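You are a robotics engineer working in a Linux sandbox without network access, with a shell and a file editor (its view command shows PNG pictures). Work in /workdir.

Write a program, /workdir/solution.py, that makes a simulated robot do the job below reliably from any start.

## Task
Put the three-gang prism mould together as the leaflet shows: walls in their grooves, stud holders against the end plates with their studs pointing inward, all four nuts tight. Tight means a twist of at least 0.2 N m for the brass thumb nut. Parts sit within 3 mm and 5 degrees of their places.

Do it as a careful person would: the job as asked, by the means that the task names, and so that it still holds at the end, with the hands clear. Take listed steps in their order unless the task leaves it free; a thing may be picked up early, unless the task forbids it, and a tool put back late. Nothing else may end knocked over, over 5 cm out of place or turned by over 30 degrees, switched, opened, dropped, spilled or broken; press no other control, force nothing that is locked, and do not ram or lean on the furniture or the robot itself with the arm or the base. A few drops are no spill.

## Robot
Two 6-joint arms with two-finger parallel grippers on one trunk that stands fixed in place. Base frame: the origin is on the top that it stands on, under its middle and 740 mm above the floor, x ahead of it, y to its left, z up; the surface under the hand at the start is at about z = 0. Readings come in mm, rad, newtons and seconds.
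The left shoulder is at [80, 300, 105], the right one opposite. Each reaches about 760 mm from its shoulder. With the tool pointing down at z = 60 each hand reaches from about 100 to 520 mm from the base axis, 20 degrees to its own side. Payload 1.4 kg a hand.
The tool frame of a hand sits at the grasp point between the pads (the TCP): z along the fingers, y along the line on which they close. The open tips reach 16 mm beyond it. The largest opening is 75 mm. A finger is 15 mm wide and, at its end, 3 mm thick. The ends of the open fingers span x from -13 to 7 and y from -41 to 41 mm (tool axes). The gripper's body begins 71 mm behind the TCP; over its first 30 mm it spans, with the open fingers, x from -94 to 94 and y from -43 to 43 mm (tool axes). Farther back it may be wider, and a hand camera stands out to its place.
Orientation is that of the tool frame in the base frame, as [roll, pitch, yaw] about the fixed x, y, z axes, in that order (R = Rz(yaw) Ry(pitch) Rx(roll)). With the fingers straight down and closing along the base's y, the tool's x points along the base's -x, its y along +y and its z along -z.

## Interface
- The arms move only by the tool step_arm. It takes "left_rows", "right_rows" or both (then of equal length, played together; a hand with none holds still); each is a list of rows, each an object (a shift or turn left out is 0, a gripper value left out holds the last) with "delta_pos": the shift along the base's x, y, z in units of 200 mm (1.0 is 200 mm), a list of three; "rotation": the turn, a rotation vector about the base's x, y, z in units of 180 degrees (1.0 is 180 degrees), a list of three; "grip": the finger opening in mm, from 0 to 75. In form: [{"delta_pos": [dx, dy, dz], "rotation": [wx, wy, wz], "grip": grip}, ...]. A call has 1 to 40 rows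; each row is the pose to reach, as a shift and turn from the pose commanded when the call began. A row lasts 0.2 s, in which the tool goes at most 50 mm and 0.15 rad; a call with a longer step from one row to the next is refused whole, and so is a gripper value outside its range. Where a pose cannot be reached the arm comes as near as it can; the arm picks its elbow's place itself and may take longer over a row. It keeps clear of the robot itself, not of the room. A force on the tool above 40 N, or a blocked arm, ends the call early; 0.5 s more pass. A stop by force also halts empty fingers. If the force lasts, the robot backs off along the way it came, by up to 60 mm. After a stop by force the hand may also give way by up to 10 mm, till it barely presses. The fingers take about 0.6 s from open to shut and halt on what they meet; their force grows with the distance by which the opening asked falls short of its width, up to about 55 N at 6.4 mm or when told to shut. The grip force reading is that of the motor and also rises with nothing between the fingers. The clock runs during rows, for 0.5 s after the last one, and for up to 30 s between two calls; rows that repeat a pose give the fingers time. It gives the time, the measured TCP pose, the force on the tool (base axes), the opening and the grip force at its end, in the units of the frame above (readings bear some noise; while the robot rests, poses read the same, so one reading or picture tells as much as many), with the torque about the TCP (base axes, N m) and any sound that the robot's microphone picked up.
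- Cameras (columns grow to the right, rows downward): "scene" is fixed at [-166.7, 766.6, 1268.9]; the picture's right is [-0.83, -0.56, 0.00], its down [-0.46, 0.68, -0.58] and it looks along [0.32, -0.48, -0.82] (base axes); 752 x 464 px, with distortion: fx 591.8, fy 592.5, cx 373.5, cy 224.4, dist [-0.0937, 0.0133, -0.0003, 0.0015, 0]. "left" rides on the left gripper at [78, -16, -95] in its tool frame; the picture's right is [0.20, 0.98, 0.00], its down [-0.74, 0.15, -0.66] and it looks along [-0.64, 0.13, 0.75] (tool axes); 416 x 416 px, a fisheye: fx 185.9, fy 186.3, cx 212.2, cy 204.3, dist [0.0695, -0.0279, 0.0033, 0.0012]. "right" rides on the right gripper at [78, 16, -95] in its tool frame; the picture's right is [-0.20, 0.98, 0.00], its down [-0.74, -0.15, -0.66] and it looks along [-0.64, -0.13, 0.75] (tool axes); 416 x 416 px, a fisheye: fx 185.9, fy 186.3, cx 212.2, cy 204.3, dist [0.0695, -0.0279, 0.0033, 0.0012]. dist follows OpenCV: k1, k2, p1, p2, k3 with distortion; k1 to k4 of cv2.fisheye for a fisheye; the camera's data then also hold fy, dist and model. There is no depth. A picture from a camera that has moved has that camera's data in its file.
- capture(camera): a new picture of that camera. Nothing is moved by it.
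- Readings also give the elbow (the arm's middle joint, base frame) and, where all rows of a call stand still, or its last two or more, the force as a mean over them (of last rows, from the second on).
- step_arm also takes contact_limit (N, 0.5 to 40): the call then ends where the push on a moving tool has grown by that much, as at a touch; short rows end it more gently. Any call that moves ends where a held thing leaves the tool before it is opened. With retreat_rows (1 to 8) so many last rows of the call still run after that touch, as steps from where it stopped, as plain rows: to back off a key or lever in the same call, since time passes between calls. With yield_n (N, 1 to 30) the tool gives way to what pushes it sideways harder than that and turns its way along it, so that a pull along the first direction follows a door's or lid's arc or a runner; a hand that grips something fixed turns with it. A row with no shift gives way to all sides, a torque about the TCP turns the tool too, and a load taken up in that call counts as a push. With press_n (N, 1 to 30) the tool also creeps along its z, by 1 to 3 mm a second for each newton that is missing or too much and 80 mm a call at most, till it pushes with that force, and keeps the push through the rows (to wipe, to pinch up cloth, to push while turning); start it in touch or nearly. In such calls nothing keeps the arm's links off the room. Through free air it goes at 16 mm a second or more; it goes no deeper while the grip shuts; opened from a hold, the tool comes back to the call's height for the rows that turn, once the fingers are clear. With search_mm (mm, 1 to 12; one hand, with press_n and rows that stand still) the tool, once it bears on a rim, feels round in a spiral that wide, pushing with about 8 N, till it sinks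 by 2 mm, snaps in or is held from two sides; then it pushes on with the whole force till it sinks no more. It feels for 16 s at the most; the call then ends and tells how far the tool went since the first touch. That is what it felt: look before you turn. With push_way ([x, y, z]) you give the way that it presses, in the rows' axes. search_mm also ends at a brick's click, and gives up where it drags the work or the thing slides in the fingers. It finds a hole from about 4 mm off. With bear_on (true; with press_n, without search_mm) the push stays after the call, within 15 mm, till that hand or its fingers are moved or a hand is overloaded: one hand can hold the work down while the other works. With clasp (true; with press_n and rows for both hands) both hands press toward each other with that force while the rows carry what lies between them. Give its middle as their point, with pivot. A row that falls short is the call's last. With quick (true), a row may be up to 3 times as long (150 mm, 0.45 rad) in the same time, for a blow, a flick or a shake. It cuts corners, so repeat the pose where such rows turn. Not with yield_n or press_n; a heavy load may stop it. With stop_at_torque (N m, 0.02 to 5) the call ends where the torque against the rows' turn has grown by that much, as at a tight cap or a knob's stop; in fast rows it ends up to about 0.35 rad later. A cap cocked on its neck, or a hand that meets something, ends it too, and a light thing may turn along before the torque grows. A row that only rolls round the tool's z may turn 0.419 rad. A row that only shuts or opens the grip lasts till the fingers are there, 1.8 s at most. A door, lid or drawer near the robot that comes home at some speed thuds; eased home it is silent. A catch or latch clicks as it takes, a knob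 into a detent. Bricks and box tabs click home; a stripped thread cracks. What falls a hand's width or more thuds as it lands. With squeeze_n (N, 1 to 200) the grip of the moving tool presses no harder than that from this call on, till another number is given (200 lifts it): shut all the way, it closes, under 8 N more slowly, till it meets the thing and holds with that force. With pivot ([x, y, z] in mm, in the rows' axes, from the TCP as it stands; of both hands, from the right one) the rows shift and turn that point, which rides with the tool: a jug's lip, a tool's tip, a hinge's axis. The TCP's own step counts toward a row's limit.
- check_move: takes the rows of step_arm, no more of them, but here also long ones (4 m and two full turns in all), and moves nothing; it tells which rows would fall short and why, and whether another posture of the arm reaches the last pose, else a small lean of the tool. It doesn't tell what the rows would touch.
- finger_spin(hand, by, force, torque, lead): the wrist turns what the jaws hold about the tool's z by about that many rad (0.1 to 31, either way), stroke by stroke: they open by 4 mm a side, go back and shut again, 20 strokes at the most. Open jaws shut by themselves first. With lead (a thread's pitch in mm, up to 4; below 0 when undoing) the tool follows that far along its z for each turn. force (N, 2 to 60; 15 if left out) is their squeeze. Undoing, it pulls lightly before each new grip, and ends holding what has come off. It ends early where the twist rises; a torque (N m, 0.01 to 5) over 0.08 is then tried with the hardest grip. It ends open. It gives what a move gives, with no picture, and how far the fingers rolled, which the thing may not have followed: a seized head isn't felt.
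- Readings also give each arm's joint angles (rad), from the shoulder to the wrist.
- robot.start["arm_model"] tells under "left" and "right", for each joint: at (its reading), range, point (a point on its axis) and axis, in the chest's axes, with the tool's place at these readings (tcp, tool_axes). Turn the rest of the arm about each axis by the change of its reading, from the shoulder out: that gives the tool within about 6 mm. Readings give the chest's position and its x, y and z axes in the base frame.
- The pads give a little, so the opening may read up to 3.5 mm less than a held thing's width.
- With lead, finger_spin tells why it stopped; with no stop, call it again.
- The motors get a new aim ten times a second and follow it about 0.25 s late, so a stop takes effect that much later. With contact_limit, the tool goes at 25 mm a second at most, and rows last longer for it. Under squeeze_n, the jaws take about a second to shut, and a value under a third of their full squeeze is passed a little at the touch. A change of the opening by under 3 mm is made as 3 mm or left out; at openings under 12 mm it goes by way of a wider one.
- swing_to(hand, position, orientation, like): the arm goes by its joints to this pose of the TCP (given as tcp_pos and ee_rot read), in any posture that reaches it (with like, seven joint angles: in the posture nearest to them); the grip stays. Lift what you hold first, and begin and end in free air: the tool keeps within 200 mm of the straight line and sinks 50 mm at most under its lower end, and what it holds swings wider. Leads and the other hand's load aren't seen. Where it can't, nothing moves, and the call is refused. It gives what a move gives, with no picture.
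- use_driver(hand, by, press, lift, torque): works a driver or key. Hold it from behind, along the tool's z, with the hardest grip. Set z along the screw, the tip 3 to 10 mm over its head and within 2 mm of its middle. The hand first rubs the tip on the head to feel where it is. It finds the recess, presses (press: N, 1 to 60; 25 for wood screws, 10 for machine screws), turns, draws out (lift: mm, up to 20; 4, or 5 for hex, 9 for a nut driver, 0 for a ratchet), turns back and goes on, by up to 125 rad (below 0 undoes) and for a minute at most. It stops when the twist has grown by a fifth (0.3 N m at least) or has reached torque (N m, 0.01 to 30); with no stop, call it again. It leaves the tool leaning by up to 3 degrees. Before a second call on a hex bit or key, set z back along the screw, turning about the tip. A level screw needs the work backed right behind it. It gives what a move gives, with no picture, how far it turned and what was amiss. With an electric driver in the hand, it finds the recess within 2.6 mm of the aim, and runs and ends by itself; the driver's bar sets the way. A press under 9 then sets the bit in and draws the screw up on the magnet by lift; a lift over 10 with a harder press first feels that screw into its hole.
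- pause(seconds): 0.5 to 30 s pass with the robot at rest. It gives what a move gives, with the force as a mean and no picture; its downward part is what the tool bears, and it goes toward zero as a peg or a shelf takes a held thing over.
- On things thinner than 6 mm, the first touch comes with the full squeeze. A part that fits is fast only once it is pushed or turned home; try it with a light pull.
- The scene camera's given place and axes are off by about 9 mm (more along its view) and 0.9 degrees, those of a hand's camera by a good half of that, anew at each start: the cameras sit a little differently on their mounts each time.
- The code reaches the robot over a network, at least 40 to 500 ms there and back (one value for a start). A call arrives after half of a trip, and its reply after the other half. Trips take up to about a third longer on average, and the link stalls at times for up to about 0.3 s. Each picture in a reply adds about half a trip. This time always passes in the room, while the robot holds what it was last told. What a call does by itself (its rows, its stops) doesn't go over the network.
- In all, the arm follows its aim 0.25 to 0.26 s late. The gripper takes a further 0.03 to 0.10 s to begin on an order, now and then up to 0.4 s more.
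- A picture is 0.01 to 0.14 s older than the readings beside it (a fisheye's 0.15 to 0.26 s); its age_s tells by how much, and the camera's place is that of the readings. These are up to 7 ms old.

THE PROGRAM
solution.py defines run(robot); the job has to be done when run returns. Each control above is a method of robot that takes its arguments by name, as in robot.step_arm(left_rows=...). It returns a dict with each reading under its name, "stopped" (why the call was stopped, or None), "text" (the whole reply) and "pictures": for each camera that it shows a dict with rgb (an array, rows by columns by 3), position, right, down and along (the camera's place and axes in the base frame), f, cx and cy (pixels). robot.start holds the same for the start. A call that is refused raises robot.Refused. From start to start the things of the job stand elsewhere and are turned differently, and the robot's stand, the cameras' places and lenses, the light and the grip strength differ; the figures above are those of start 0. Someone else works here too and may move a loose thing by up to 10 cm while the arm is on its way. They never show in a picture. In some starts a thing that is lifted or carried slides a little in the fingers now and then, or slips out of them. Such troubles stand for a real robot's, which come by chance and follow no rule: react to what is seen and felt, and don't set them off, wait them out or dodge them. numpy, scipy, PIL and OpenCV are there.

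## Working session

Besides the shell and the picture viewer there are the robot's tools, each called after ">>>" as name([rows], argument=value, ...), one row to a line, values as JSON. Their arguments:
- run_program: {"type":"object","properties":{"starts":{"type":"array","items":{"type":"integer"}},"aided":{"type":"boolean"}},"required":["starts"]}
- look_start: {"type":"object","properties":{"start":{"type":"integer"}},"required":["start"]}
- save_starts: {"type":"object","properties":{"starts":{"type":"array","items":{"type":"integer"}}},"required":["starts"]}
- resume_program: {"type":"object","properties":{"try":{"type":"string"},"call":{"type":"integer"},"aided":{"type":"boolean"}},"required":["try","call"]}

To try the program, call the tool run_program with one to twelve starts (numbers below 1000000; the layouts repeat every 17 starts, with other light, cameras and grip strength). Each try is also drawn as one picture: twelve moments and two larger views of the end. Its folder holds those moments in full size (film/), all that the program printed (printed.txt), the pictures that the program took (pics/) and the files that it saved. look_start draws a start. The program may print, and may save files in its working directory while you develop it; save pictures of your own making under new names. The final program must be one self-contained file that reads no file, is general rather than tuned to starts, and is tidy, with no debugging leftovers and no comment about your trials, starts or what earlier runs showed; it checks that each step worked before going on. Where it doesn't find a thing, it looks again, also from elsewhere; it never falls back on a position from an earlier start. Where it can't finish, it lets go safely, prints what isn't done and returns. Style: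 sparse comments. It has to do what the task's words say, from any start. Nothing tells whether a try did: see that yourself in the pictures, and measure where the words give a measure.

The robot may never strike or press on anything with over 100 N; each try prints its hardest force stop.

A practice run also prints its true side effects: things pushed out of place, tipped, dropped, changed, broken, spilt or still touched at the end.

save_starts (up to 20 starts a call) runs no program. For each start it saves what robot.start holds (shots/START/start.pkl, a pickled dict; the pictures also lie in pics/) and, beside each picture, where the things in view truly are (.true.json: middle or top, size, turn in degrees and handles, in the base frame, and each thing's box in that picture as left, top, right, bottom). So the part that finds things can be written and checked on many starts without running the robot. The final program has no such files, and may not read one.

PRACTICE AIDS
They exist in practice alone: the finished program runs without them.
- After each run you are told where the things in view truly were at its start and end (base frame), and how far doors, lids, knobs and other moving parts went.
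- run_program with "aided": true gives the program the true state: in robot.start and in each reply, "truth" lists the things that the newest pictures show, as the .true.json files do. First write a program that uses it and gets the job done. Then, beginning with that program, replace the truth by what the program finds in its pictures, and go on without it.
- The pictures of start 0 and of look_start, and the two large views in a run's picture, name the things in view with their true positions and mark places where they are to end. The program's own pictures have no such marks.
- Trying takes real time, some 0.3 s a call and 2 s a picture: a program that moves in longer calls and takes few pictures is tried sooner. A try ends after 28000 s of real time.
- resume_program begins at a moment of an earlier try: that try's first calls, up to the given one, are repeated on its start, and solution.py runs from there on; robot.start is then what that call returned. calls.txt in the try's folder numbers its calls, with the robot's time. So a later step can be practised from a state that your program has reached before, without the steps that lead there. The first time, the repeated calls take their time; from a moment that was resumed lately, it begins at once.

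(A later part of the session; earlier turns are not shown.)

```bash
cd /workdir; cat src/a_geometry.py src/b_shapes.py
```

```text
from itertools import islice, product

import cv2
import numpy as np
from scipy.spatial import ConvexHull, cKDTree
from scipy.spatial.transform import Rotation

X, Y, Z = np.eye(3)
DEG = np.pi / 180


# ---------------------------------------------------------------- geometry

def unit(v):
    return v / (np.linalg.norm(v, axis=-1, keepdims=True) + 1e-12)


def ramp(value, low, high):
    return np.clip((value - low) / (high - low), 0, 1)


def rot(vec):
    return Rotation.from_rotvec(vec).as_matrix()


def rotvec(R):
    return Rotation.from_matrix(R).as_rotvec()


def frame(pos=(0, 0, 0), turn=(0, 0, 0)):
    """A 4x4 pose from a position and a rotation vector or matrix."""
    T = np.eye(4)
    T[:3, :3] = turn if np.ndim(turn) == 2 else rot(np.array(turn, float))
    T[:3, 3] = pos
    return T


def flat_pose(x, y, z, yaw):
    return frame((x, y, z), Z * yaw)


def inv(T):
    return frame(-T[:3, :3].T @ T[:3, 3], T[:3, :3].T)


def apply(T, points):
    """Points moved by a pose, or by each pose of a batch."""
    points = np.asarray(points, float)
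    origin = T[..., :3, 3] if points.ndim == 1 or T.ndim == 2 else T[..., None, :3, 3]
    return points @ np.swapaxes(T[..., :3, :3], -1, -2) + origin


def shifted(T, d):
    T = np.array(T)
    T[..., :3, 3] += d
    return T


def turned(T, point, vec):
    """T turned about a point."""
    return frame(point, vec) @ frame(-np.asarray(point, float)) @ T


def nudged(T, d):
    """T shifted by d[:3] and turned about its own origin by d[3:], in the outer axes."""
    return frame(T[:3, 3] + d[:3], rot(d[3:]) @ T[:3, :3])


def gap(A, B):
    """The nudge that takes A to B."""
    return np.r_[B[:3, 3] - A[:3, 3], rotvec(B[:3, :3] @ A[:3, :3].T)]


def blend(A, B, t):
    return nudged(A, gap(A, B) * t)


def yaw_of(T):
    return np.arctan2(T[1, 0], T[0, 0])


def wrap(a, period=2 * np.pi):
    return (a + period / 2) % period - period / 2


def turn_angle(a, b, axis):
    """The angle about the axis that takes a towards b."""
    a = a - (a @ axis)[..., None] * axis
    b = b - (b @ axis)[..., None] * axis
    return np.arctan2(np.cross(a, b) @ axis, np.sum(a * b, -1))


def axis_turns(axis, angles):
    K = np.cross(np.eye(3), axis)
    a = np.asarray(angles)[..., None, None]
    return np.eye(3) + np.sin(a) * K + (1 - np.cos(a)) * (K @ K)


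class Chain:
    """Kinematics of one arm: a turntable, three parallel pitch joints, a yaw and a roll joint."""

    def __init__(self, model, chest):
        self.used = [i for i, a in enumerate(model["axis"]) if np.any(a)]
        pick = lambda key: np.array(model[key], float)[self.used]
        self.at, self.range = pick("at"), pick("range")
        self.axis = unit(pick("axis")) @ chest[:3, :3].T
        self.point = apply(chest, pick("point"))
        u, _, vt = np.linalg.svd(np.array(model["tool_axes"]).T)
        self.tool = chest @ frame(model["tcp"], u @ vt)
        a, p = self.axis, self.point
        self.wrist = p[5] + a[5] * ((p[4] - p[5]) @ a[5])
        self.straight = self.at[2] - turn_angle(p[2] - p[1], p[3] - p[2], a[1])

    def links(self, q):
        """The motion of each link from the model's posture; q may be a batch."""
        q = np.asarray(q, float)
        T = np.broadcast_to(np.eye(4), q.shape[:-1] + (4, 4))
        out = []
        for j in range(6):
            S = np.zeros_like(T)
            S[..., :3, :3] = axis_turns(self.axis[j], q[..., j] - self.at[j])
            S[..., :3, 3] = self.point[j] - S[..., :3, :3] @ self.point[j]
            S[..., 3, 3] = 1
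            T = T @ S
            out.append(T)
        return out

    def forward(self, q):
        return self.links(q)[-1] @ self.tool

    def joints(self, q):
        """Points on the joints' axes, and the axes."""
        links = self.links(q)
        points = [L[..., :3, :3] @ p + L[..., :3, 3] for L, p in zip(links, self.point)]
        axes = [L[..., :3, :3] @ a for L, a in zip(links, self.axis)]
        return np.stack(points, -2), np.stack(axes, -2)

    def jacobian(self, q):
        points, axes = self.joints(q)
        return np.vstack([np.cross(axes, self.forward(q)[:3, 3] - points).T, axes.T])

    def inverse(self, T):
        """Joint angles for a batch of poses, and the room left to full stretch (mm) and to the stops (rad)."""
        a, p = self.axis, self.point
        M = T @ inv(self.tool)
        R = M[..., :3, :3]
        wrist = R @ self.wrist + M[..., :3, 3]
        d1 = turn_angle(self.wrist - p[0], wrist - p[0], a[0])
        back = axis_turns(a[0], -d1)
        R = back @ R
        wrist = (back @ (wrist - p[0])[..., None])[..., 0] + p[0]
        roll = R @ a[5]
        side = np.sign(np.cross(a[4], a[5]) @ a[1])
        d5 = side * (np.arcsin(np.clip(roll @ a[1], -1, 1)) - np.arcsin(a[5] @ a[1]))
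        R5 = axis_turns(a[4], d5)
        pitch = turn_angle(R5 @ a[5], roll, a[1])
        Rp = axis_turns(a[1], pitch)
        d6 = turn_angle(a[4], np.swapaxes(Rp @ R5, -1, -2) @ R @ a[4], a[5])
        reach = wrist - Rp @ (self.wrist - p[3]) - p[1]
        upper, fore = p[2] - p[1], p[3] - p[2]
        l1, l2, r = np.linalg.norm(upper), np.linalg.norm(fore), np.linalg.norm(reach, axis=-1)
        bend0 = turn_angle(upper, fore, a[1])
        d3 = np.sign(bend0) * np.arccos(np.clip((r * r - l1 * l1 - l2 * l2) / (2 * l1 * l2), -1, 1)) - bend0
        d2 = turn_angle(upper + axis_turns(a[1], d3) @ fore, reach, a[1])
        q = self.at + np.stack([d1, d2, d3, pitch - d2 - d3, d5, d6], -1)
        middle = self.range.mean(1)
        q = middle + wrap(q - middle)
        return q, l1 + l2 - r, np.minimum(q - self.range[:, 0], self.range[:, 1] - q).min(-1)


# ---------------------------------------------------------------- shapes of the parts (mm)

PLATE, HEIGHT, BAR = 10.0, 40.0, 10.0
STUD_X, STUD_Y, STUD_TOP = 95.0, 50.0, 68.0
GROOVES = (-75.0, -25.0, 25.0, 75.0)
BAYS = (-50.0, 0.0, 50.0)


class Shape:
    """Edge samples for fitting to pictures, and boxes that stand for the solid."""

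    def __init__(self, spacing=3.0):
        self.spacing = spacing
        self.samples = np.zeros((0, 4, 3))
        self.tags = np.zeros(0, "U8")
        self.weights = np.zeros(0)
        self.rods = []
        self.boxes = np.zeros((0, 2, 3))

    def add(self, tag, weight, *columns):
        rows = np.stack(np.broadcast_arrays(*columns), 1).astype(float)
        self.weights = np.r_[self.weights, [weight] * len(rows)]
        self.samples = np.concatenate([self.samples, rows])
        self.tags = np.concatenate([self.tags, [tag] * len(rows)])

    def edge(self, a, b, face, other, tag):
        a, b = np.array(a, float), np.array(b, float)
        length = np.linalg.norm(b - a)
        n = max(1, int(round((length - 2) / self.spacing)))
        t = 0.5 + (np.arange(n) - (n - 1) / 2) * max(length - 2, 0) / n / length
        bevel = 0.15 * (face + other) * (tag != "finger")
        self.add(tag, np.clip(np.sqrt(20 / n), 0.5, 2), a + t[:, None] * (b - a) - bevel, unit(b - a), face, other)

    def ring(self, centre, radius, face, tag, outward=True):
        n = max(10, int(2 * np.pi * radius / self.spacing))
        u = unit(np.cross(face, (0.3, 0.5, 0.7)))
        radial = axis_turns(face, np.arange(n) * 2 * np.pi / n) @ u
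        self.add(tag, 1 if outward else 2, centre + radius * radial, np.cross(face, radial), face, radial if outward else face)

    def prism(self, outline, low, high):
        """An upright prism over a counter-clockwise outline."""
        corners = np.c_[np.array(outline, float), np.zeros(len(outline))]
        along = unit(np.roll(corners, -1, 0) - corners)
        sides = np.cross(along, Z)
        for i, a in enumerate(corners):
            b = corners[(i + 1) % len(corners)]
            self.edge(a + high * Z, b + high * Z, Z, sides[i], "top")
            self.edge(a + low * Z, b + low * Z, -Z, sides[i], "foot")
            if np.cross(along[i - 1], along[i])[2] > 0.9:
                self.edge(a + low * Z, a + high * Z, sides[i - 1], sides[i], "upright")

    def box(self, low, high):
        self.boxes = np.concatenate([self.boxes, [[low, high]]])

    def block(self, x, y, low, high):
        self.prism([(-x, -y), (x, -y), (x, y), (-x, y)], low, high)
        self.box((-x, -y, low), (x, y, high))

    def rod(self, a, b, radius, tag="rod"):
        self.rods.append((np.array(a, float), np.array(b, float), radius, tag))

    def edges_from(self, eye):
        """Points, tangents, tags and weights of the edges that face an eye given in the shape's frame."""
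        P, tangent, face, other = np.moveaxis(self.samples, 1, 0)
        sight = unit(eye - P)
        facing = np.maximum(np.sum(face * sight, 1), np.sum(other * sight, 1))
        weights = self.weights * np.clip(facing / 0.3, 0, 1) * np.where(self.tags == "foot", 0.6, 1)
        parts = [[column[facing > 0.05] for column in (P, tangent, self.tags, weights)]]
        for a, b, radius, tag in self.rods:
            axis = unit(b - a)
            out = (eye - a) - axis * ((eye - a) @ axis)
            c = radius / max(np.linalg.norm(out), radius * 1.001)
            n = max(2, int(np.linalg.norm(b - a) / self.spacing))
            line = a + ((np.arange(n) + 0.5) / n)[:, None] * (b - a)
            for s in (-1, 1):
                rim = radius * (c * unit(out) + s * np.sqrt(1 - c * c) * np.cross(axis, unit(out)))
                parts.append((line + rim, np.tile(axis, (n, 1)), np.array([tag] * n), np.full(n, min(1, 1.5 * np.sqrt(1 - c * c)))))
        return [np.concatenate(column) for column in zip(*parts)]


def rounded(x, y, radius):
    return [((x - radius) * sx + radius * np.cos(a), (y - radius) * sy + radius * np.sin(a))
            for k, (sx, sy) in enumerate([(1, 1), (-1, 1), (-1, -1), (1, -1)])
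            for a in (k + np.linspace(0, 1, 4)) * np.pi / 2]


def make_shapes():
    """Every long part lies along its x; a part's origin is the middle of its foot."""
    base = Shape(4.0)
    base.prism(rounded(125, 100, 8), 0, PLATE)
    base.box((-123, -98, 0), (123, 98, PLATE))
    for x in (-STUD_X, STUD_X):
        for y in (-STUD_Y, STUD_Y):
            base.rod((x, y, PLATE + 1), (x, y, STUD_TOP - 2), 3.0)
            base.box((x - 2, y - 2, PLATE), (x + 2, y + 2, STUD_TOP))

    end = Shape()
    notches = [c for g in GROOVES[::-1] for c in ((g + 5.5, 7), (g + 5.5, 3), (g - 5.5, 3), (g - 5.5, 7))]
    end.prism([(-88, -7), (88, -7), (88, 7)] + notches + [(-88, 7)], 0, HEIGHT)
    end.box((-88, -7, 0), (88, 3, HEIGHT))
    limits = [-88] + [g + s for g in GROOVES for s in (-5.5, 5.5)] + [88]
    for a, b in zip(limits[::2], limits[1::2]):
        end.box((a, 2, 0), (b, 7, HEIGHT))

    bar = Shape()
    bar.block(88, 15, 0, BAR)
    for x in (-STUD_Y, STUD_Y):
        end.ring(np.array((x, 0, HEIGHT)), 3.3, Z, "hole", outward=False)
        bar.ring(np.array((x, 0, BAR)), 3.3, Z, "hole", outward=False)

    wall = Shape()
    wall.block(91.5, 5, 0, HEIGHT)

    holder = Shape(2.0)
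    holder.block(19.5, 4, 0, 39)
    holder.rod((0, 5, 19.5), (0, 18, 19.5), 3.0)
    holder.box((-2, 4, 17.5), (2, 19, 21.5))

    nut = Shape(2.0)
    nut.ring(16 * Z, 13, Z, "top")
    nut.ring(0 * Z, 13, -Z, "foot")
    nut.ring(16 * Z, 3.2, Z, "hole", outward=False)
    nut.rod(Z, 15 * Z, 13, "upright")
    nut.box((-11.5, -5.5, 0), (11.5, 5.5, 16))
    nut.box((-5.5, -11.5, 0), (5.5, 11.5, 16))
    nut.box((-9, -9, 0), (9, 9, 16))

    rack = Shape(4.0)
    rack.block(64, 90, 0, 8)
    for slot in (-60, 0, 60):
        for y in (slot - 7.5, slot + 7.5):
            rack.prism([(-60, y - 3), (60, y - 3), (60, y + 3), (-60, y + 3)], 8, 16)
            rack.box((-60, y - 3, 8), (60, y + 3, 16))

    leaflet = Shape(10.0)
    leaflet.block(210, 150, -3, 0)
    leaflet.box((-210, -150, -90), (210, 150, 0))
    leaflet.box((-210, -90, -175), (210, 30, 0))
    return dict(base=base, end=end, wall=wall, holder=holder, bar=bar, nut=nut, rack=rack, leaflet=leaflet)


SHAPES = make_shapes()
BARE_HOLDER = Shape()
BARE_HOLDER.box(*SHAPES["holder"].boxes[0])


def blocked(points, eye, boxes):
    """Which points the boxes hide from the eye."""
    d = (eye - points)[:, None]
    d = np.where(np.abs(d) < 1e-9, 1e-9, d)
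    a = (boxes[:, 0] + 0.25 - points[:, None]) / d
    b = (boxes[:, 1] - 0.25 - points[:, None]) / d
    enter, leave = np.minimum(a, b).max(-1), np.maximum(a, b).min(-1)
    return ((enter < leave) & (leave > 0) & (enter < 1)).any(1)


# The hand, in the tool's frame. A finger's points are (x, thickness from its pad, z).
FINGER_OUTLINE = [(-46.6, 1.7, -30.6), (-16.8, 0, 4), (-5.1, 0, 16.4), (4.8, 0, 16.4),
                  (6.2, 2.1, 16.4), (6.2, 7.1, -11.3), (6.6, 23.1, -50.8)]
FINGER_HULLS = [[(x, t, z) for x, z, thick in levels for t in (0, thick)] for levels in (
    [(6.5, 16.5, 2.3), (-5.2, 16.5, 2.3), (-17, 4, 4), (6.5, -11.3, 7.3), (-30, -11.3, 6)],
    [(6.5, -11.3, 7.3), (-30, -11.3, 6), (7, -51, 25), (7, -72, 25), (-68, -58, 20), (-68, -72, 20)])]
RAIL = [(x, y, z) for x in (-94, 4) for y in (-45, 45) for z in (-58, -95)]


def finger_points(points, side, opening):
    points = np.array(points, float)
    return np.c_[points[:, 0], side * (points[:, 1] + opening / 2), points[:, 2]]


def finger_shape(opening):
    shape = Shape(2.0)
    for side in (-1, 1):
        corners = finger_points(FINGER_OUTLINE, side, opening)
        for a, b in zip(corners, corners[1:]):
            shape.edge(a, b, X, X, "finger")
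    return shape
```

```bash
cd /workdir; cat src/d_arm.py
```

```text
# ---------------------------------------------------------------- one arm

DOWN = np.diag([-1.0, 1.0, -1.0])
STIFFNESS = np.array([80.0, 80.0, 80.0, 10.0, 10.0, 10.0])
FRICTION = np.array([6, 11, 10, 7, 7, 7]) / 1000
# Joint offsets (rad), give of the four loaded joints (rad per N m) and shift of the arm's foot (mm).
ERROR_MEAN = np.r_[np.zeros(6), 0.0015, 0.008, 0.011, 0.015, np.zeros(3)]
ERROR_SPREAD = np.r_[0.02, 0.02, 0.03, 0.045, 0.035, 0.035, 0.002, 0.004, 0.008, 0.01, 8, 5, 6]


class Trouble(Exception):
    """A step did not work out."""


class Blocked(Trouble):
    """A move was not begun, for want of room."""


def camera_mount(name):
    side = 1 if name == "right" else -1
    along = unit(np.array([-0.643, -0.133 * side, 0.7545]))
    right = np.array([-0.203 * side, 0.979, 0])
    right = unit(right - along * (along @ right))
    return frame((78, 16 * side, -95), np.stack([right, np.cross(along, right), along], 1))


class Arm:
    """Moves an arm by its joints, and corrects its readings by a model of its errors that pictures teach."""

    def __init__(self, robot, name):
        self.robot, self.name = robot, name
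        self.side = 1 if name == "left" else -1
        chest = frame(robot.start["chest position"], np.array(robot.start["chest axes"], float).T)
        self.chain = Chain(robot.start["arm_model"][name], chest)
        self.error = ERROR_MEAN.copy()
        self.mount = camera_mount(name)
        self.take(None, None)
        self.view = None
        self.opening = 75.0
        self.home = self.chain.inverse(frame(self.chain.point[0] * (1, 1, 0), Z * self.side * 0.7) @ frame((138, 0, 180), rot(-0.55 * Y) @ DOWN))[0]
        self.parked = True
        self.note(robot.start)
        self.aim = self.q.copy()

    def note(self, reply):
        read = lambda key: reply[self.name + key]
        pose = frame(read("_tcp_pos"), Rotation.from_euler("xyz", read("_ee_rot")).as_matrix())
        q = np.array(read("_joint angles"), float)[self.chain.used]
        trust = np.repeat((0.0007 / 0.15, 0.0007 / 0.001), 3)
        J = trust[:, None] * self.chain.jacobian(q)
        self.q = q + np.linalg.solve(J.T @ J + np.eye(6), J.T @ (trust * gap(self.chain.forward(q), pose)))
        self.width, self.force = read("_gripper_width"), np.array(read("_contact_force"), float)
        self.reply = reply

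    def call(self, control, **arguments):
        try:
            self.note(getattr(self.robot, control)(**arguments))
        except self.robot.Refused as refusal:
            raise Trouble("the %s arm refused a move (%s)" % (self.name, refusal))

    def torques(self, q, own=True):
        """Gravity's torque on each joint (N m) from the load and, if asked, the arm's own weight."""
        points, axes = self.chain.joints(q)
        tool = self.chain.forward(q)
        weights = [(apply(tool, self.load[1]), self.load[0], 6)]
        if own:
            weights += [(points[..., 1:3, :].mean(-2), 1.2, 2), (points[..., 2:4, :].mean(-2), 1.0, 3), (points[..., 3, :], 0.45, 4),
                        (apply(tool, (-44, 0, -166)), 0.4, 5), (apply(tool, (-35, 0, -100)), 0.9, 6)]
        return sum(np.sum(axes * np.cross(at[..., None, :] - points, -0.00981 * mass * Z), -1) * (np.arange(6) < borne)
                   for at, mass, borne in weights)

    def bend(self, q):
        return self.error[:6] + np.r_[0, self.error[6:10], 0] * self.torques(q)

    def pose(self, q=None):
        """Where the tool truly is at these readings of the joints."""
        q = self.q if q is None else q
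        return shifted(self.chain.forward(q + self.bend(q)), self.error[10:])

    def error_slope(self, q):
        J = self.chain.jacobian(q + self.bend(q))
        return np.hstack([J, (J * self.torques(q))[:, 1:5], np.eye(6)[:, :3]])

    def solve(self, T):
        """Joint readings for a batch of tool poses, and the room (rad) that is left to the joints' stops."""
        true, stretch, _ = self.chain.inverse(shifted(T, -self.error[10:]))
        q = true - self.bend(true - self.bend(true))
        low, high = self.chain.range.T
        low = np.maximum(low, np.where(np.arange(6) == 2, self.chain.straight + 0.2, low))
        room = np.minimum(q - low, high - q).min(-1)
        return q, np.where(stretch > 1, room, stretch / 200 - 0.2)

    def bones(self, q):
        """Points along the turntable, the upper arm, the forearm (eight each) and the wrist."""
        points = np.moveaxis(self.chain.joints(q)[0] + self.error[10:], -2, 0)
        return np.concatenate([np.linspace(a, b, n, axis=-2) for a, b, n in zip(points, points[1:], (8, 8, 8, 3))], -2)

    def body(self):
        """Balls that cover the arm and its hand."""
        bones, hand = self.bones(self.q), hand_balls(self.name, self.opening)
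        return np.vstack([bones, apply(self.pose(), hand[:, :3])]), np.r_[np.full(len(bones), 48), hand[:, 3] + 6]

    def aim_for(self, q):
        """The command under which the joints come to these readings with the load."""
        return q - self.torques(q, own=False) / STIFFNESS

    def drag(self, q):
        """How far the joints trail their command by friction."""
        return FRICTION + 0.15 * np.abs(self.aim_for(q) - q)

    def play(self, aims, grip=None, **options):
        """Commands these joint angles, one to a row; False if the arm fell short or met the torque it was to stop at."""
        if grip is not None:
            self.opening = grip
        aims = np.clip(np.atleast_2d(aims), *(self.chain.range + (0.01, -0.01)).T)
        while len(aims):
            start = self.chain.forward(self.aim)
            steps = np.array([gap(start, T) for T in self.chain.forward(aims[:40])])
            for step, before in zip(steps[1:, 3:], steps[:, 3:]):
                step -= 2 * np.pi * unit(step) * (np.linalg.norm(step - before) > np.pi)
            rows = [dict(delta_pos=list(d[:3] / 200), rotation=list(d[3:] / np.pi)) for d in steps]
            if grip is not None:
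                rows[0]["grip"] = float(grip)
            self.call("step_arm", **{self.name + "_rows": rows}, **options)
            self.aim, aims = aims[len(steps) - 1], aims[len(steps):]
            stopped = self.reply["stopped"]
            if stopped or "out of reach" in self.reply["text"]:
                self.anchor(self.aim_for(self.q))
                if stopped and "stop_at_torque" not in options:
                    raise Trouble(stopped)
                return False
        return True

    def glide(self, aims, speed=200.0, rest=0, **options):
        """Commands a path through these joint angles that starts and ends gently (speed in mm/s)."""
        knots = np.vstack([self.aim, aims])
        t = np.linspace(0, len(knots) - 1, 20 * len(knots))
        path = np.stack([np.interp(t, np.arange(len(knots)), column) for column in knots.T], 1)
        poses = self.chain.forward(path)
        shift = np.linalg.norm(np.diff(poses[:, :3, 3], axis=0), axis=1)
        turn = np.linalg.norm(np.diff(poses[:, :3, :3], axis=0), axis=(1, 2)) / np.sqrt(2)
        length = np.r_[0, np.cumsum(np.maximum(shift, 310 * turn) + 1e-9)]
        count = int(np.ceil(length[-1] / (0.2 * speed))) + (2 if length[-1] > 0.2 * speed else 0)
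        pace = np.minimum(1, np.minimum(np.arange(count) + 0.6, np.arange(count)[::-1] + 0.6) / 2)
        marks = np.cumsum(pace) / pace.sum() * length[-1]
        rows = np.stack([np.interp(marks, length, column) for column in path.T], 1)
        return self.play(np.vstack([rows] + [rows[-1]] * rest), **options)

    def anchor(self, aim):
        """Gives an absolute command, after a call that has moved the command by itself."""
        self.aim = np.clip(aim, *(self.chain.range + (0.01, -0.01)).T)
        T = self.chain.forward(self.aim)
        self.call("swing_to", hand=self.name, position=list(T[:3, 3]), like=list(self.reply[self.name + "_joint angles"]),
                  orientation=list(Rotation.from_matrix(T[:3, :3]).as_euler("xyz")))

    def press(self, aims, force):
        """Commands these joint angles while pushing down, and then rests on what it has met."""
        self.play(aims, press_n=force, push_way=[0, 0, -1])
        self.anchor(self.q)

    def grip(self, opening, squeeze=200):
        self.play(self.aim, opening, squeeze_n=squeeze)

    def take(self, part, held):
        """Notes what the hand carries, and its pose in the tool's frame."""
        self.part, self.held, self.taken = part, held, held
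        self.load = (KINDS[part.kind].mass, apply(held, middle_of(part.kind))) if part else (0.0, np.zeros(3))

    def look(self):
        view = View(self.robot.capture(camera=self.name)["pictures"][self.name])
        view.pose = self.pose() @ self.mount
        mask_hand(view, self.mount, self.width)
        self.view = view
        return view
```

```bash
cd /workdir; cat src/g_handle.py
```

```text
# ---------------------------------------------------------------- taking hold and letting go

def height_over(kind, pose, tool):
    """How far the tool must rise for its fingertips to be well over the part."""
    tips = apply(tool, [(x, 0, z) for x, _, z in FINGER_OUTLINE])[:, 2].min()
    return apply(pose, corners_of(kind))[:, 2].max() - tips + 11


def gripped(kind, held):
    """The pose near this one in which the part lies square between the pads."""
    middle, R = apply(held, middle_of(kind)), held[:3, :3]
    face = R[:, np.argmax(np.abs(R[1]))]
    face = unit(Y - R[:, 2] * R[1, 2]) if kind == "nut" else face * np.sign(face[1])
    return frame(middle * (1, 0, 1), rot(np.cross(face, Y)) @ R) @ frame(-middle_of(kind))


class Handler(Survey):
    def reach(self, arm, T, speed=80.0, tries=3, within=0.8):
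        """Brings the tool straight to a nearby pose, making up for friction."""
        goal = arm.solve(T)[0]
        lever = np.linalg.norm(arm.chain.jacobian(goal)[:3], axis=0) + 90
        for _ in range(tries):
            miss = goal - arm.q
            way, drag = np.sign(miss), arm.drag(goal)
            off = np.abs(miss) * lever > within / 2
            if np.abs(miss * lever).max() < within:
                break
            if np.abs(miss * lever).max() > 12:
                path = arm.solve(np.array([blend(arm.pose(), T, t) for t in (0.25, 0.5, 0.75, 1)]))[0]
                arm.glide(arm.aim_for(path) + 0.9 * drag * way * off, speed, rest=1)
            else:
                lag = (arm.aim - arm.aim_for(arm.q)) * way
                arm.play([arm.aim + off * (miss + way * np.where(lag > 0.6 * drag, 0, 0.9 * drag - lag))] * 2)
        log("  reach", gap(arm.pose(), T) / (1, 1, 1, DEG, DEG, DEG))  # dbg

    def lift(self, arm, rise, speed=80.0):
        self.reach(arm, arm.pose(self.raised(arm, arm.q, arm.pose()[2, 3] + rise)), speed, tries=1)

    def sight(self, arm, part, view, last, spread):
        """A resting part's pose as this arm sees it."""
        for widen in (1, 3):
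            fit = Fit([view], [(part.shape, last)], widen * spread, apply(last, middle_of(part.kind)), self.scenery(part), seek=4)
            show("sight " + part.kind, view, fit)  # dbg
            log("sight", part.kind, fit.nudge[:3], fit.nudge[3:] / DEG, fit.support, fit.seen)  # dbg
            if fit.support > 0.6 and fit.seen > 15:
                return fit.moved(last)
        self.lose(part)
        raise Trouble("the %s is not where it was" % KINDS[part.kind].name)

    def pick(self, arm, part, grasp, width):
        """Takes hold of a part and lifts it a little, unless a close look at it calls for another plan."""
        planned = part.pose
        over = Z * height_over(part.kind, planned, planned @ grasp)
        room = lambda: room_for(hand_balls(arm.name, width + 8), (part.pose @ grasp)[None], self.obstacles(part), False)[0]
        arm.grip(width + 8 + 2 * np.clip(room() - 3, 0, 8))
        self.travel(arm, arm.solve(shifted(planned @ grasp, over + 12 * Z))[0])
        view = self.look(arm)
        if not self.review(view, apply(planned, middle_of(part.kind)), part):
            return
        if room() < 0.5 or arm.solve(part.pose @ grasp)[1] < 0.02:
            return
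        if arm.opening > width + 11 + 2 * max(room() - 3, 0):
            arm.grip(width + 8 + 2 * max(room() - 3, 0))
        lean = 3 if part.kind == "holder" else 0.8
        seen = self.sight(arm, part, view, part.pose, prior((3, 3, 3.5), (lean, lean, 2)))
        self.reach(arm, shifted(seen @ grasp, over), tries=1)
        seen = self.sight(arm, part, self.look(arm), seen, prior(2, (0.8, 0.8, 1)))
        for _ in range(2):
            self.reach(arm, seen @ grasp, within=1.5)
            seen = self.sight(arm, part, self.look(arm), seen, prior(1.8, 0.8))
            log("before closing", gap(arm.pose(), seen @ grasp)[:3])  # dbg
            if np.linalg.norm(gap(arm.pose(), seen @ grasp)[:3]) < 3:
                break
        held = inv(arm.pose()) @ seen
        arm.grip(0)
        log("closed", arm.width, arm.reply[arm.name + "_grasp_force"])  # dbg
        if not -3 < arm.width - width < 1.5:
            arm.grip(max(arm.width, width) + 8)
            self.lose(part)
            raise Trouble("the fingers missed the %s" % KINDS[part.kind].name)
        arm.take(part, gripped(part.kind, held))
        part.handled = True
        self.lift(arm, 25, 50)
        self.sight_held(arm, self.look(arm))

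    def sight_held(self, arm, view):
        """Finds how the part lies in the fingers, in which it may have slid."""
        part, tool = arm.part, arm.pose()
        if arm.width < 3:
            raise Trouble("the %s has left the fingers" % KINDS[part.kind].name)
        R, start = np.kron(np.eye(2), tool[:3, :3]), tool @ arm.taken
        others = [(p.shape, p.pose) for p in self.mould() if p is not self.base]
        fit = Fit([view], [(part.shape, start)], R @ prior((2, 1, 2), (0.6, 1.5, 0.6)), tool[:3, 3], others)
        if fit.support < 0.8:
            wide = Fit([view], [(part.shape, start)], R @ prior((6, 1, 6), (0.6, 7, 0.6)), tool[:3, 3], others, seek=6)
            log("held wide", (R.T @ wide.nudge) / (1, 1, 1, DEG, DEG, DEG), wide.support, wide.merit, fit.merit)  # dbg
            if wide.merit > fit.merit + 0.08 and wide.support > 0.6:
                fit = wide
                arm.take(part, inv(tool) @ wide.moved(start))
        log("held", (R.T @ fit.nudge) / (1, 1, 1, DEG, DEG, DEG), fit.support, fit.seen, "at", arm.held[:3, 3])  # dbg
        show("held " + part.kind, view, fit)  # dbg
        if fit.support > 0.45:
            arm.held = inv(tool) @ fit.moved(start)
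        part.pose = tool @ arm.held
        return fit.support > 0.45

    def sight_mould(self, arm, view, last=None, slack=1.0, without=None):
        """The base plate's pose as this arm sees it; the mould is noted anew if it has been moved."""
        tool, start = arm.pose(), self.base.pose if last is None else last
        mould = [p for p in self.mould() if p is not without]
        others = self.scenery(*mould)

        def fitted(base, spread, seek):
            fit = Fit([view], [(p.shape, base @ inv(self.base.pose) @ p.pose) for p in mould], spread, tool[:3, 3], others, seek=seek)
            log("mould", fit.nudge[:3], fit.nudge[3:] / DEG, fit.support, fit.seen)  # dbg
            show("mould", view, fit)  # dbg
            return fit.support * (fit.seen > 30), fit.moved(base)

        loose = lambda base: joined(2 * ARM_SLACK, about(prior((8, 8, 0), (0, 0, 3)), base[:3, 3], tool[:3, 3]))
        support, seen = fitted(start, slack * ARM_SLACK, 3)
        if support < 0.6:
            support, seen = max((support, seen), fitted(start, loose(start), 8), key=lambda entry: entry[0])
        if support < 0.5:
            near = view.open - blot(view, view.open.copy(), start[None, :3, 3], 110)
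            for _, T in Hunt(view, "base", lambda _: 0, self.rng).run(view.open if not near.any() else near, count=5000)[:4]:
                T = T @ frame(turn=Z * np.pi * (T[:3, 0] @ start[:3, 0] < 0))
                support, seen = max((support, seen), fitted(T, loose(T), 5), key=lambda entry: entry[0])
        if support < 0.5:
            raise Trouble("the mould is not to be made out")
        d = gap(self.base.pose, seen)
        if np.linalg.norm(d[:2]) > 7 or abs(d[5]) > 2.5 * DEG:
            log("MOULD MOVED", d)  # dbg
            self.base.pose = flat_pose(seen[0, 3], seen[1, 3], 0, yaw_of(seen))
            for part in self.mould()[1:]:
                part.pose = self.base.pose @ part.seat
        return seen

    def offset(self, arm, seat, base=None, slack=1.0):
        """The base plate as the arm sees it, and how far the held part is from a seat on it."""
        view = self.look(arm)
        if not self.sight_held(arm, view) and base is None:
            raise Trouble("the %s is not to be made out in the fingers" % KINDS[arm.part.kind].name)
        base = self.sight_mould(arm, view, base, slack)
        d = gap(seat, inv(base) @ arm.pose() @ arm.held)
        log("OFFSET", d[:3], d[3:] / DEG, arm.force)  # dbg
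        return base, d

    def line_up(self, arm, seat, height):
        """Brings the held part just over the mouth of its seat, each time from the same side of every joint's friction."""
        for _ in range(3):
            self.travel(arm, arm.solve(shifted(self.base.pose @ seat, Z * (height + 18)) @ inv(arm.held))[0], 150)
            base, d = self.offset(arm, seat)
            if np.linalg.norm(d[:2]) < 12 and np.abs(d[3:]).max() < 4 * DEG:
                break
        tool = (base @ seat @ inv(arm.held))[None]
        if arm.solve(tool)[1][0] < 0 or room_for(hand_balls(arm.name, arm.width), self.base.pose @ inv(base) @ tool, self.obstacles(arm.part))[0] < -1.5:
            raise Blocked("the %s cannot be set in as it is held" % KINDS[arm.part.kind].name)
        J = arm.chain.jacobian(arm.q)
        side = np.array([1, np.sign(J[2, 1]), np.sign(J[2, 2]), -np.sign(J[2, 2]) * np.sign(J[3:, 2] @ J[3:, 3]),
                         -np.sign(J[:2, 0] @ J[:2, 4]), -np.sign(J[5, 0] * J[5, 5])])
        lag = -side * arm.drag(arm.q)
        for attempt in range(5):
            goal = arm.solve(base @ shifted(seat, Z * (height + (3.5 if attempt else 10))) @ inv(arm.held))[0]
            stroke = side * (2 * arm.drag(goal) + 0.013)
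            arm.play([arm.aim_for(goal) + lag + stroke * t for t in (1, 1, 0.6, 0.3, 0.1, 0, 0)])
            base, d = self.offset(arm, seat, base, 0.5)
            if d[2] > height + 1.5 or not attempt:
                lag = arm.aim - arm.aim_for(arm.q)
            if np.linalg.norm(d[:2]) + 80 * abs(d[5]) * (arm.part.kind != "nut") < 1.2 and d[2] < height + 7 and np.abs(d[3:5]).max() < 0.012:
                break
        return base, d

    def wiggle(self, arm, radius=4.5, turns=3):
        """Presses the held part lightly on what is under it while it goes round in a widening ring and yaws to and fro."""
        t = np.r_[np.zeros(3), np.linspace(0, 1, 11 * turns), 1]
        size = np.where(t % 1 > 0, 0.5 + 0.5 * t, 0)
        phase = 2 * np.pi * turns * t
        d = size[:, None] * np.c_[radius * np.cos(phase), radius * np.sin(phase), np.zeros((len(t), 3)), 0.016 * np.sin(1.4 * phase)]
        arm.press([arm.chain.inverse(nudged(arm.chain.forward(arm.aim), row))[0] for row in d], 1.5)

    def insert(self, arm, seat):
        """Lowers the held part all the way into a seat."""
        K = KINDS[arm.part.kind]
        for attempt in range(4):
            base, d = self.line_up(arm, seat, K.depth)
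            for push in range(3):
                self.wiggle(arm)
                before, (base, d) = min(d[2], K.depth), self.offset(arm, seat, base)
                log("RESULT", arm.part.kind, attempt, push, d[:3], d[3:] / DEG)  # dbg
                if d[2] < 3 and np.abs(d[3:5]).max() < (5 if arm.part.kind == "holder" else 2.5) * DEG:
                    return base
                if d[2] > before - 3:
                    break
                self.reach(arm, base @ shifted(seat, Z * (d[2] + 3)) @ inv(arm.held), tries=1)
            self.lift(arm, K.depth + 18 - d[2], 50)
        raise Trouble("the %s does not go in" % K.name)

    def let_go(self, arm, pose, seat=None, spare=10):
        part, rise = arm.part, height_over(arm.part.kind, arm.pose() @ arm.held, arm.pose())
        part.pose, part.seat = pose, seat
        arm.take(None, None)
        arm.grip(arm.width + spare)
        self.lift(arm, rise + 5)

    def set_down(self, arm, pose):
        """Stands the held part at a place, unless a look shows that this is not free."""
        part = arm.part
        self.travel(arm, arm.solve(shifted(pose, 22 * Z) @ inv(arm.held))[0], 150)
        view = self.look(arm)
        self.sight_held(arm, view)
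        if not self.review(view, pose[:3, 3]) or room_for(part_balls(part.kind, 0), shifted(pose, Z)[None], self.obstacles(part), False)[0] < 0.5:
            raise Blocked("the place for the %s is not free" % KINDS[part.kind].name)
        self.reach(arm, shifted(pose, 6 * Z) @ inv(arm.held), tries=2)
        arm.press([arm.aim] * 9, 3)
        T = arm.pose() @ arm.held
        log("set down", gap(pose, T) / (1, 1, 1, DEG, DEG, DEG))  # dbg
        self.let_go(arm, nudged(pose, gap(pose, T) * (1, 1, 0, 0, 0, 1)))

    # ------------------------------------------------------------ choosing arms and grasps

    def hold_table(self, part, pose, lift, spare):
        """The twins of a pose of the part, and for each arm, twin and grasp what it costs to hold the part so."""
        K, poses = KINDS[part.kind], twins(part.kind, pose)
        return poses, np.array([hold_costs(arm, poses[:, None] @ K.grasps, self.obstacles(part), lift, K.widths + spare) for arm in self.arms])

    def holds(self, part, pose, lift, spare):
        """For each arm and grasp, the least cost of holding the part at this pose, and the twin that goes with it."""
        poses, costs = self.hold_table(part, pose, lift, spare)
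        return costs.min(1) + KINDS[part.kind].costs / 2, poses[costs.argmin(1)]

    def strokes(self, nut, pose):
        """For each arm and grasp, the longest clockwise turn of a nut at this pose, and the twin at which it starts."""
        poses, costs = self.hold_table(nut, pose, 20, 20)
        free, spans = costs < 1.2, np.zeros(costs.shape)
        run = free
        for step in range(1, 19):
            run = run & np.roll(free, step, 1)
            spans += run * 10 * DEG
        return spans.max(1), poses[(spans - 0.01 * np.minimum(costs, 9)).argmax(1)]

    def seat_holds(self, part, seat):
        K = KINDS[part.kind]
        if part.kind == "nut":
            spans, poses = self.strokes(part, self.base.pose @ seat)
            return np.where(spans > 1, 3 / np.maximum(spans, 1), np.inf) + K.costs, poses
        costs, poses = self.holds(part, self.base.pose @ seat, K.depth + 10, 5)
        return costs + 2 * K.costs, poses

    def spots(self, part, rest):
        """Poses in which a part can be put down on the table or on the bare base plate."""
        poses = [flat_pose(x, y, 0, yaw * DEG) for x in range(110, 520, 30) for y in range(-480, 481, 30) for yaw in range(0, 360, 20)]
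        if part.kind == "end":
            poses += [self.base.pose @ flat_pose(x, 0, PLATE, yaw * DEG) for x in (-30, 0, 30) for yaw in (70, 90, 110, 250, 270, 290)]
        poses, feet = np.array(poses), apply(rest, part_balls(part.kind, 0)[:, :3])
        feet = np.c_[feet, np.zeros(len(feet))][feet[:, 2] < 1][::3]
        poses = poses[self.on_bench(apply(poses, feet[:, :3]), 50).all(1)]
        room = np.concatenate([room_for(feet, chunk, self.obstacles(part, self.base), False) for chunk in np.array_split(poses, 20)])
        off_plate = room_for(feet, poses, [(self.base.shape.boxes, self.base.pose)], False)
        return poses[(room > 20) & ((off_plate > 20) | (poses[:, 2, 3] > 0))] @ rest

    def best_spot(self, part, rest, *legs):
        """Where to put a part down so that it costs least to hold it in one way, as (cost, arm, grasp, opening), of each leg."""
        def costs(poses, obstacles):
            return [np.array([cost + hold_costs(arm, poses @ grasp, obstacles, 45, opening) for cost, arm, grasp, opening in leg]) for leg in legs]

        spots = self.spots(part, rest)
        reach = sum(c.min(0) for c in costs(spots, None))
        order = np.argsort(reach)[:np.isfinite(reach).sum()]
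        for chosen in (order[:400:5], order[1::len(order) // 300 + 1]) if len(order) > 1 else ():
            tables = costs(spots[chosen], self.obstacles(part))
            total = sum(c.min(0) for c in tables)
            best = np.argmin(total)
            if np.isfinite(total[best]):
                return total[best], spots[chosen[best]], np.argmin(tables[0][:, best])
        return np.inf, None, 0

    def relay(self, part, here, starts, rest, onward):
        """The best move of a part to a place from which it can be taken on in one of the onward ways."""
        K = KINDS[part.kind]
        here = np.where(room_for(hand_balls("left", 30), rest @ K.grasps, []) > 1.2, here, np.inf)
        ways = [(a, g) for a in (0, 1) for g in np.argsort(here[a])[:6] if np.isfinite(here[a, g])]
        if not ways or not onward:
            return (np.inf,)
        cost, spot, first = self.best_spot(part, rest, [(here[a, g], self.arms[a], K.grasps[g], K.widths[g] + 8) for a, g in ways], onward)
        return cost + 4, part, starts[ways[first]], *ways[first], spot, False

    def plan(self, kind, seat):
        """The next move towards filling a seat: the part, the arm, the grasp's number, where it goes, and whether that is the seat."""
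        K, parts = KINDS[kind], [p for p in self.parts if p.kind == kind and p.seat is None]
        if not parts:
            return None
        there, goals = self.seat_holds(parts[0], seat)
        heres = sorted([(part, *self.holds(part, part.pose, 45, 8)) for part in parts], key=lambda entry: entry[1].min())
        options = []
        for part, here, starts in heres:
            a, g = np.unravel_index(np.argmin(here + there), here.shape)
            options.append((here[a, g] + there[a, g], part, starts[a, g], a, g, goals[a, g], True))
        onward = [(there[a, g], self.arms[a], K.grasps[g], K.widths[g] + 8) for a in (0, 1) for g in np.argsort(there[a])[:6] if there[a, g] < np.inf]
        for part, here, starts in heres[:3]:
            if min(option[0] for option in options) > here.min() + there.min() + 4:
                options.append(self.relay(part, here, starts, np.eye(4), onward))
        if kind == "holder" and min(option[0] for option in options) == np.inf:
            steep = K.grasps[(K.widths < 7) & (K.grasps[:, 2, 2] < -0.5)]
            onward = [(0, arm, inv(ON_BACK) @ twin @ grasp, 14) for arm in self.arms for twin in twins(kind, ON_BACK) for grasp in steep]
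            options += [self.relay(part, here, starts, ON_BACK, onward) for part, here, starts in heres[:2]]
        best = min(options, key=lambda option: option[0])
        if best[0] == np.inf:
            return None
        cost, part, part.pose, a, g, goal, final = best
        log("PLAN", kind, cost, self.arms[a].name, part.pose[:3, 3], K.grasps[g][:3, 2], goal[:3, 3], final, np.array([o[0] for o in options]))  # dbg
        return part, self.arms[a], g, goal, final
```

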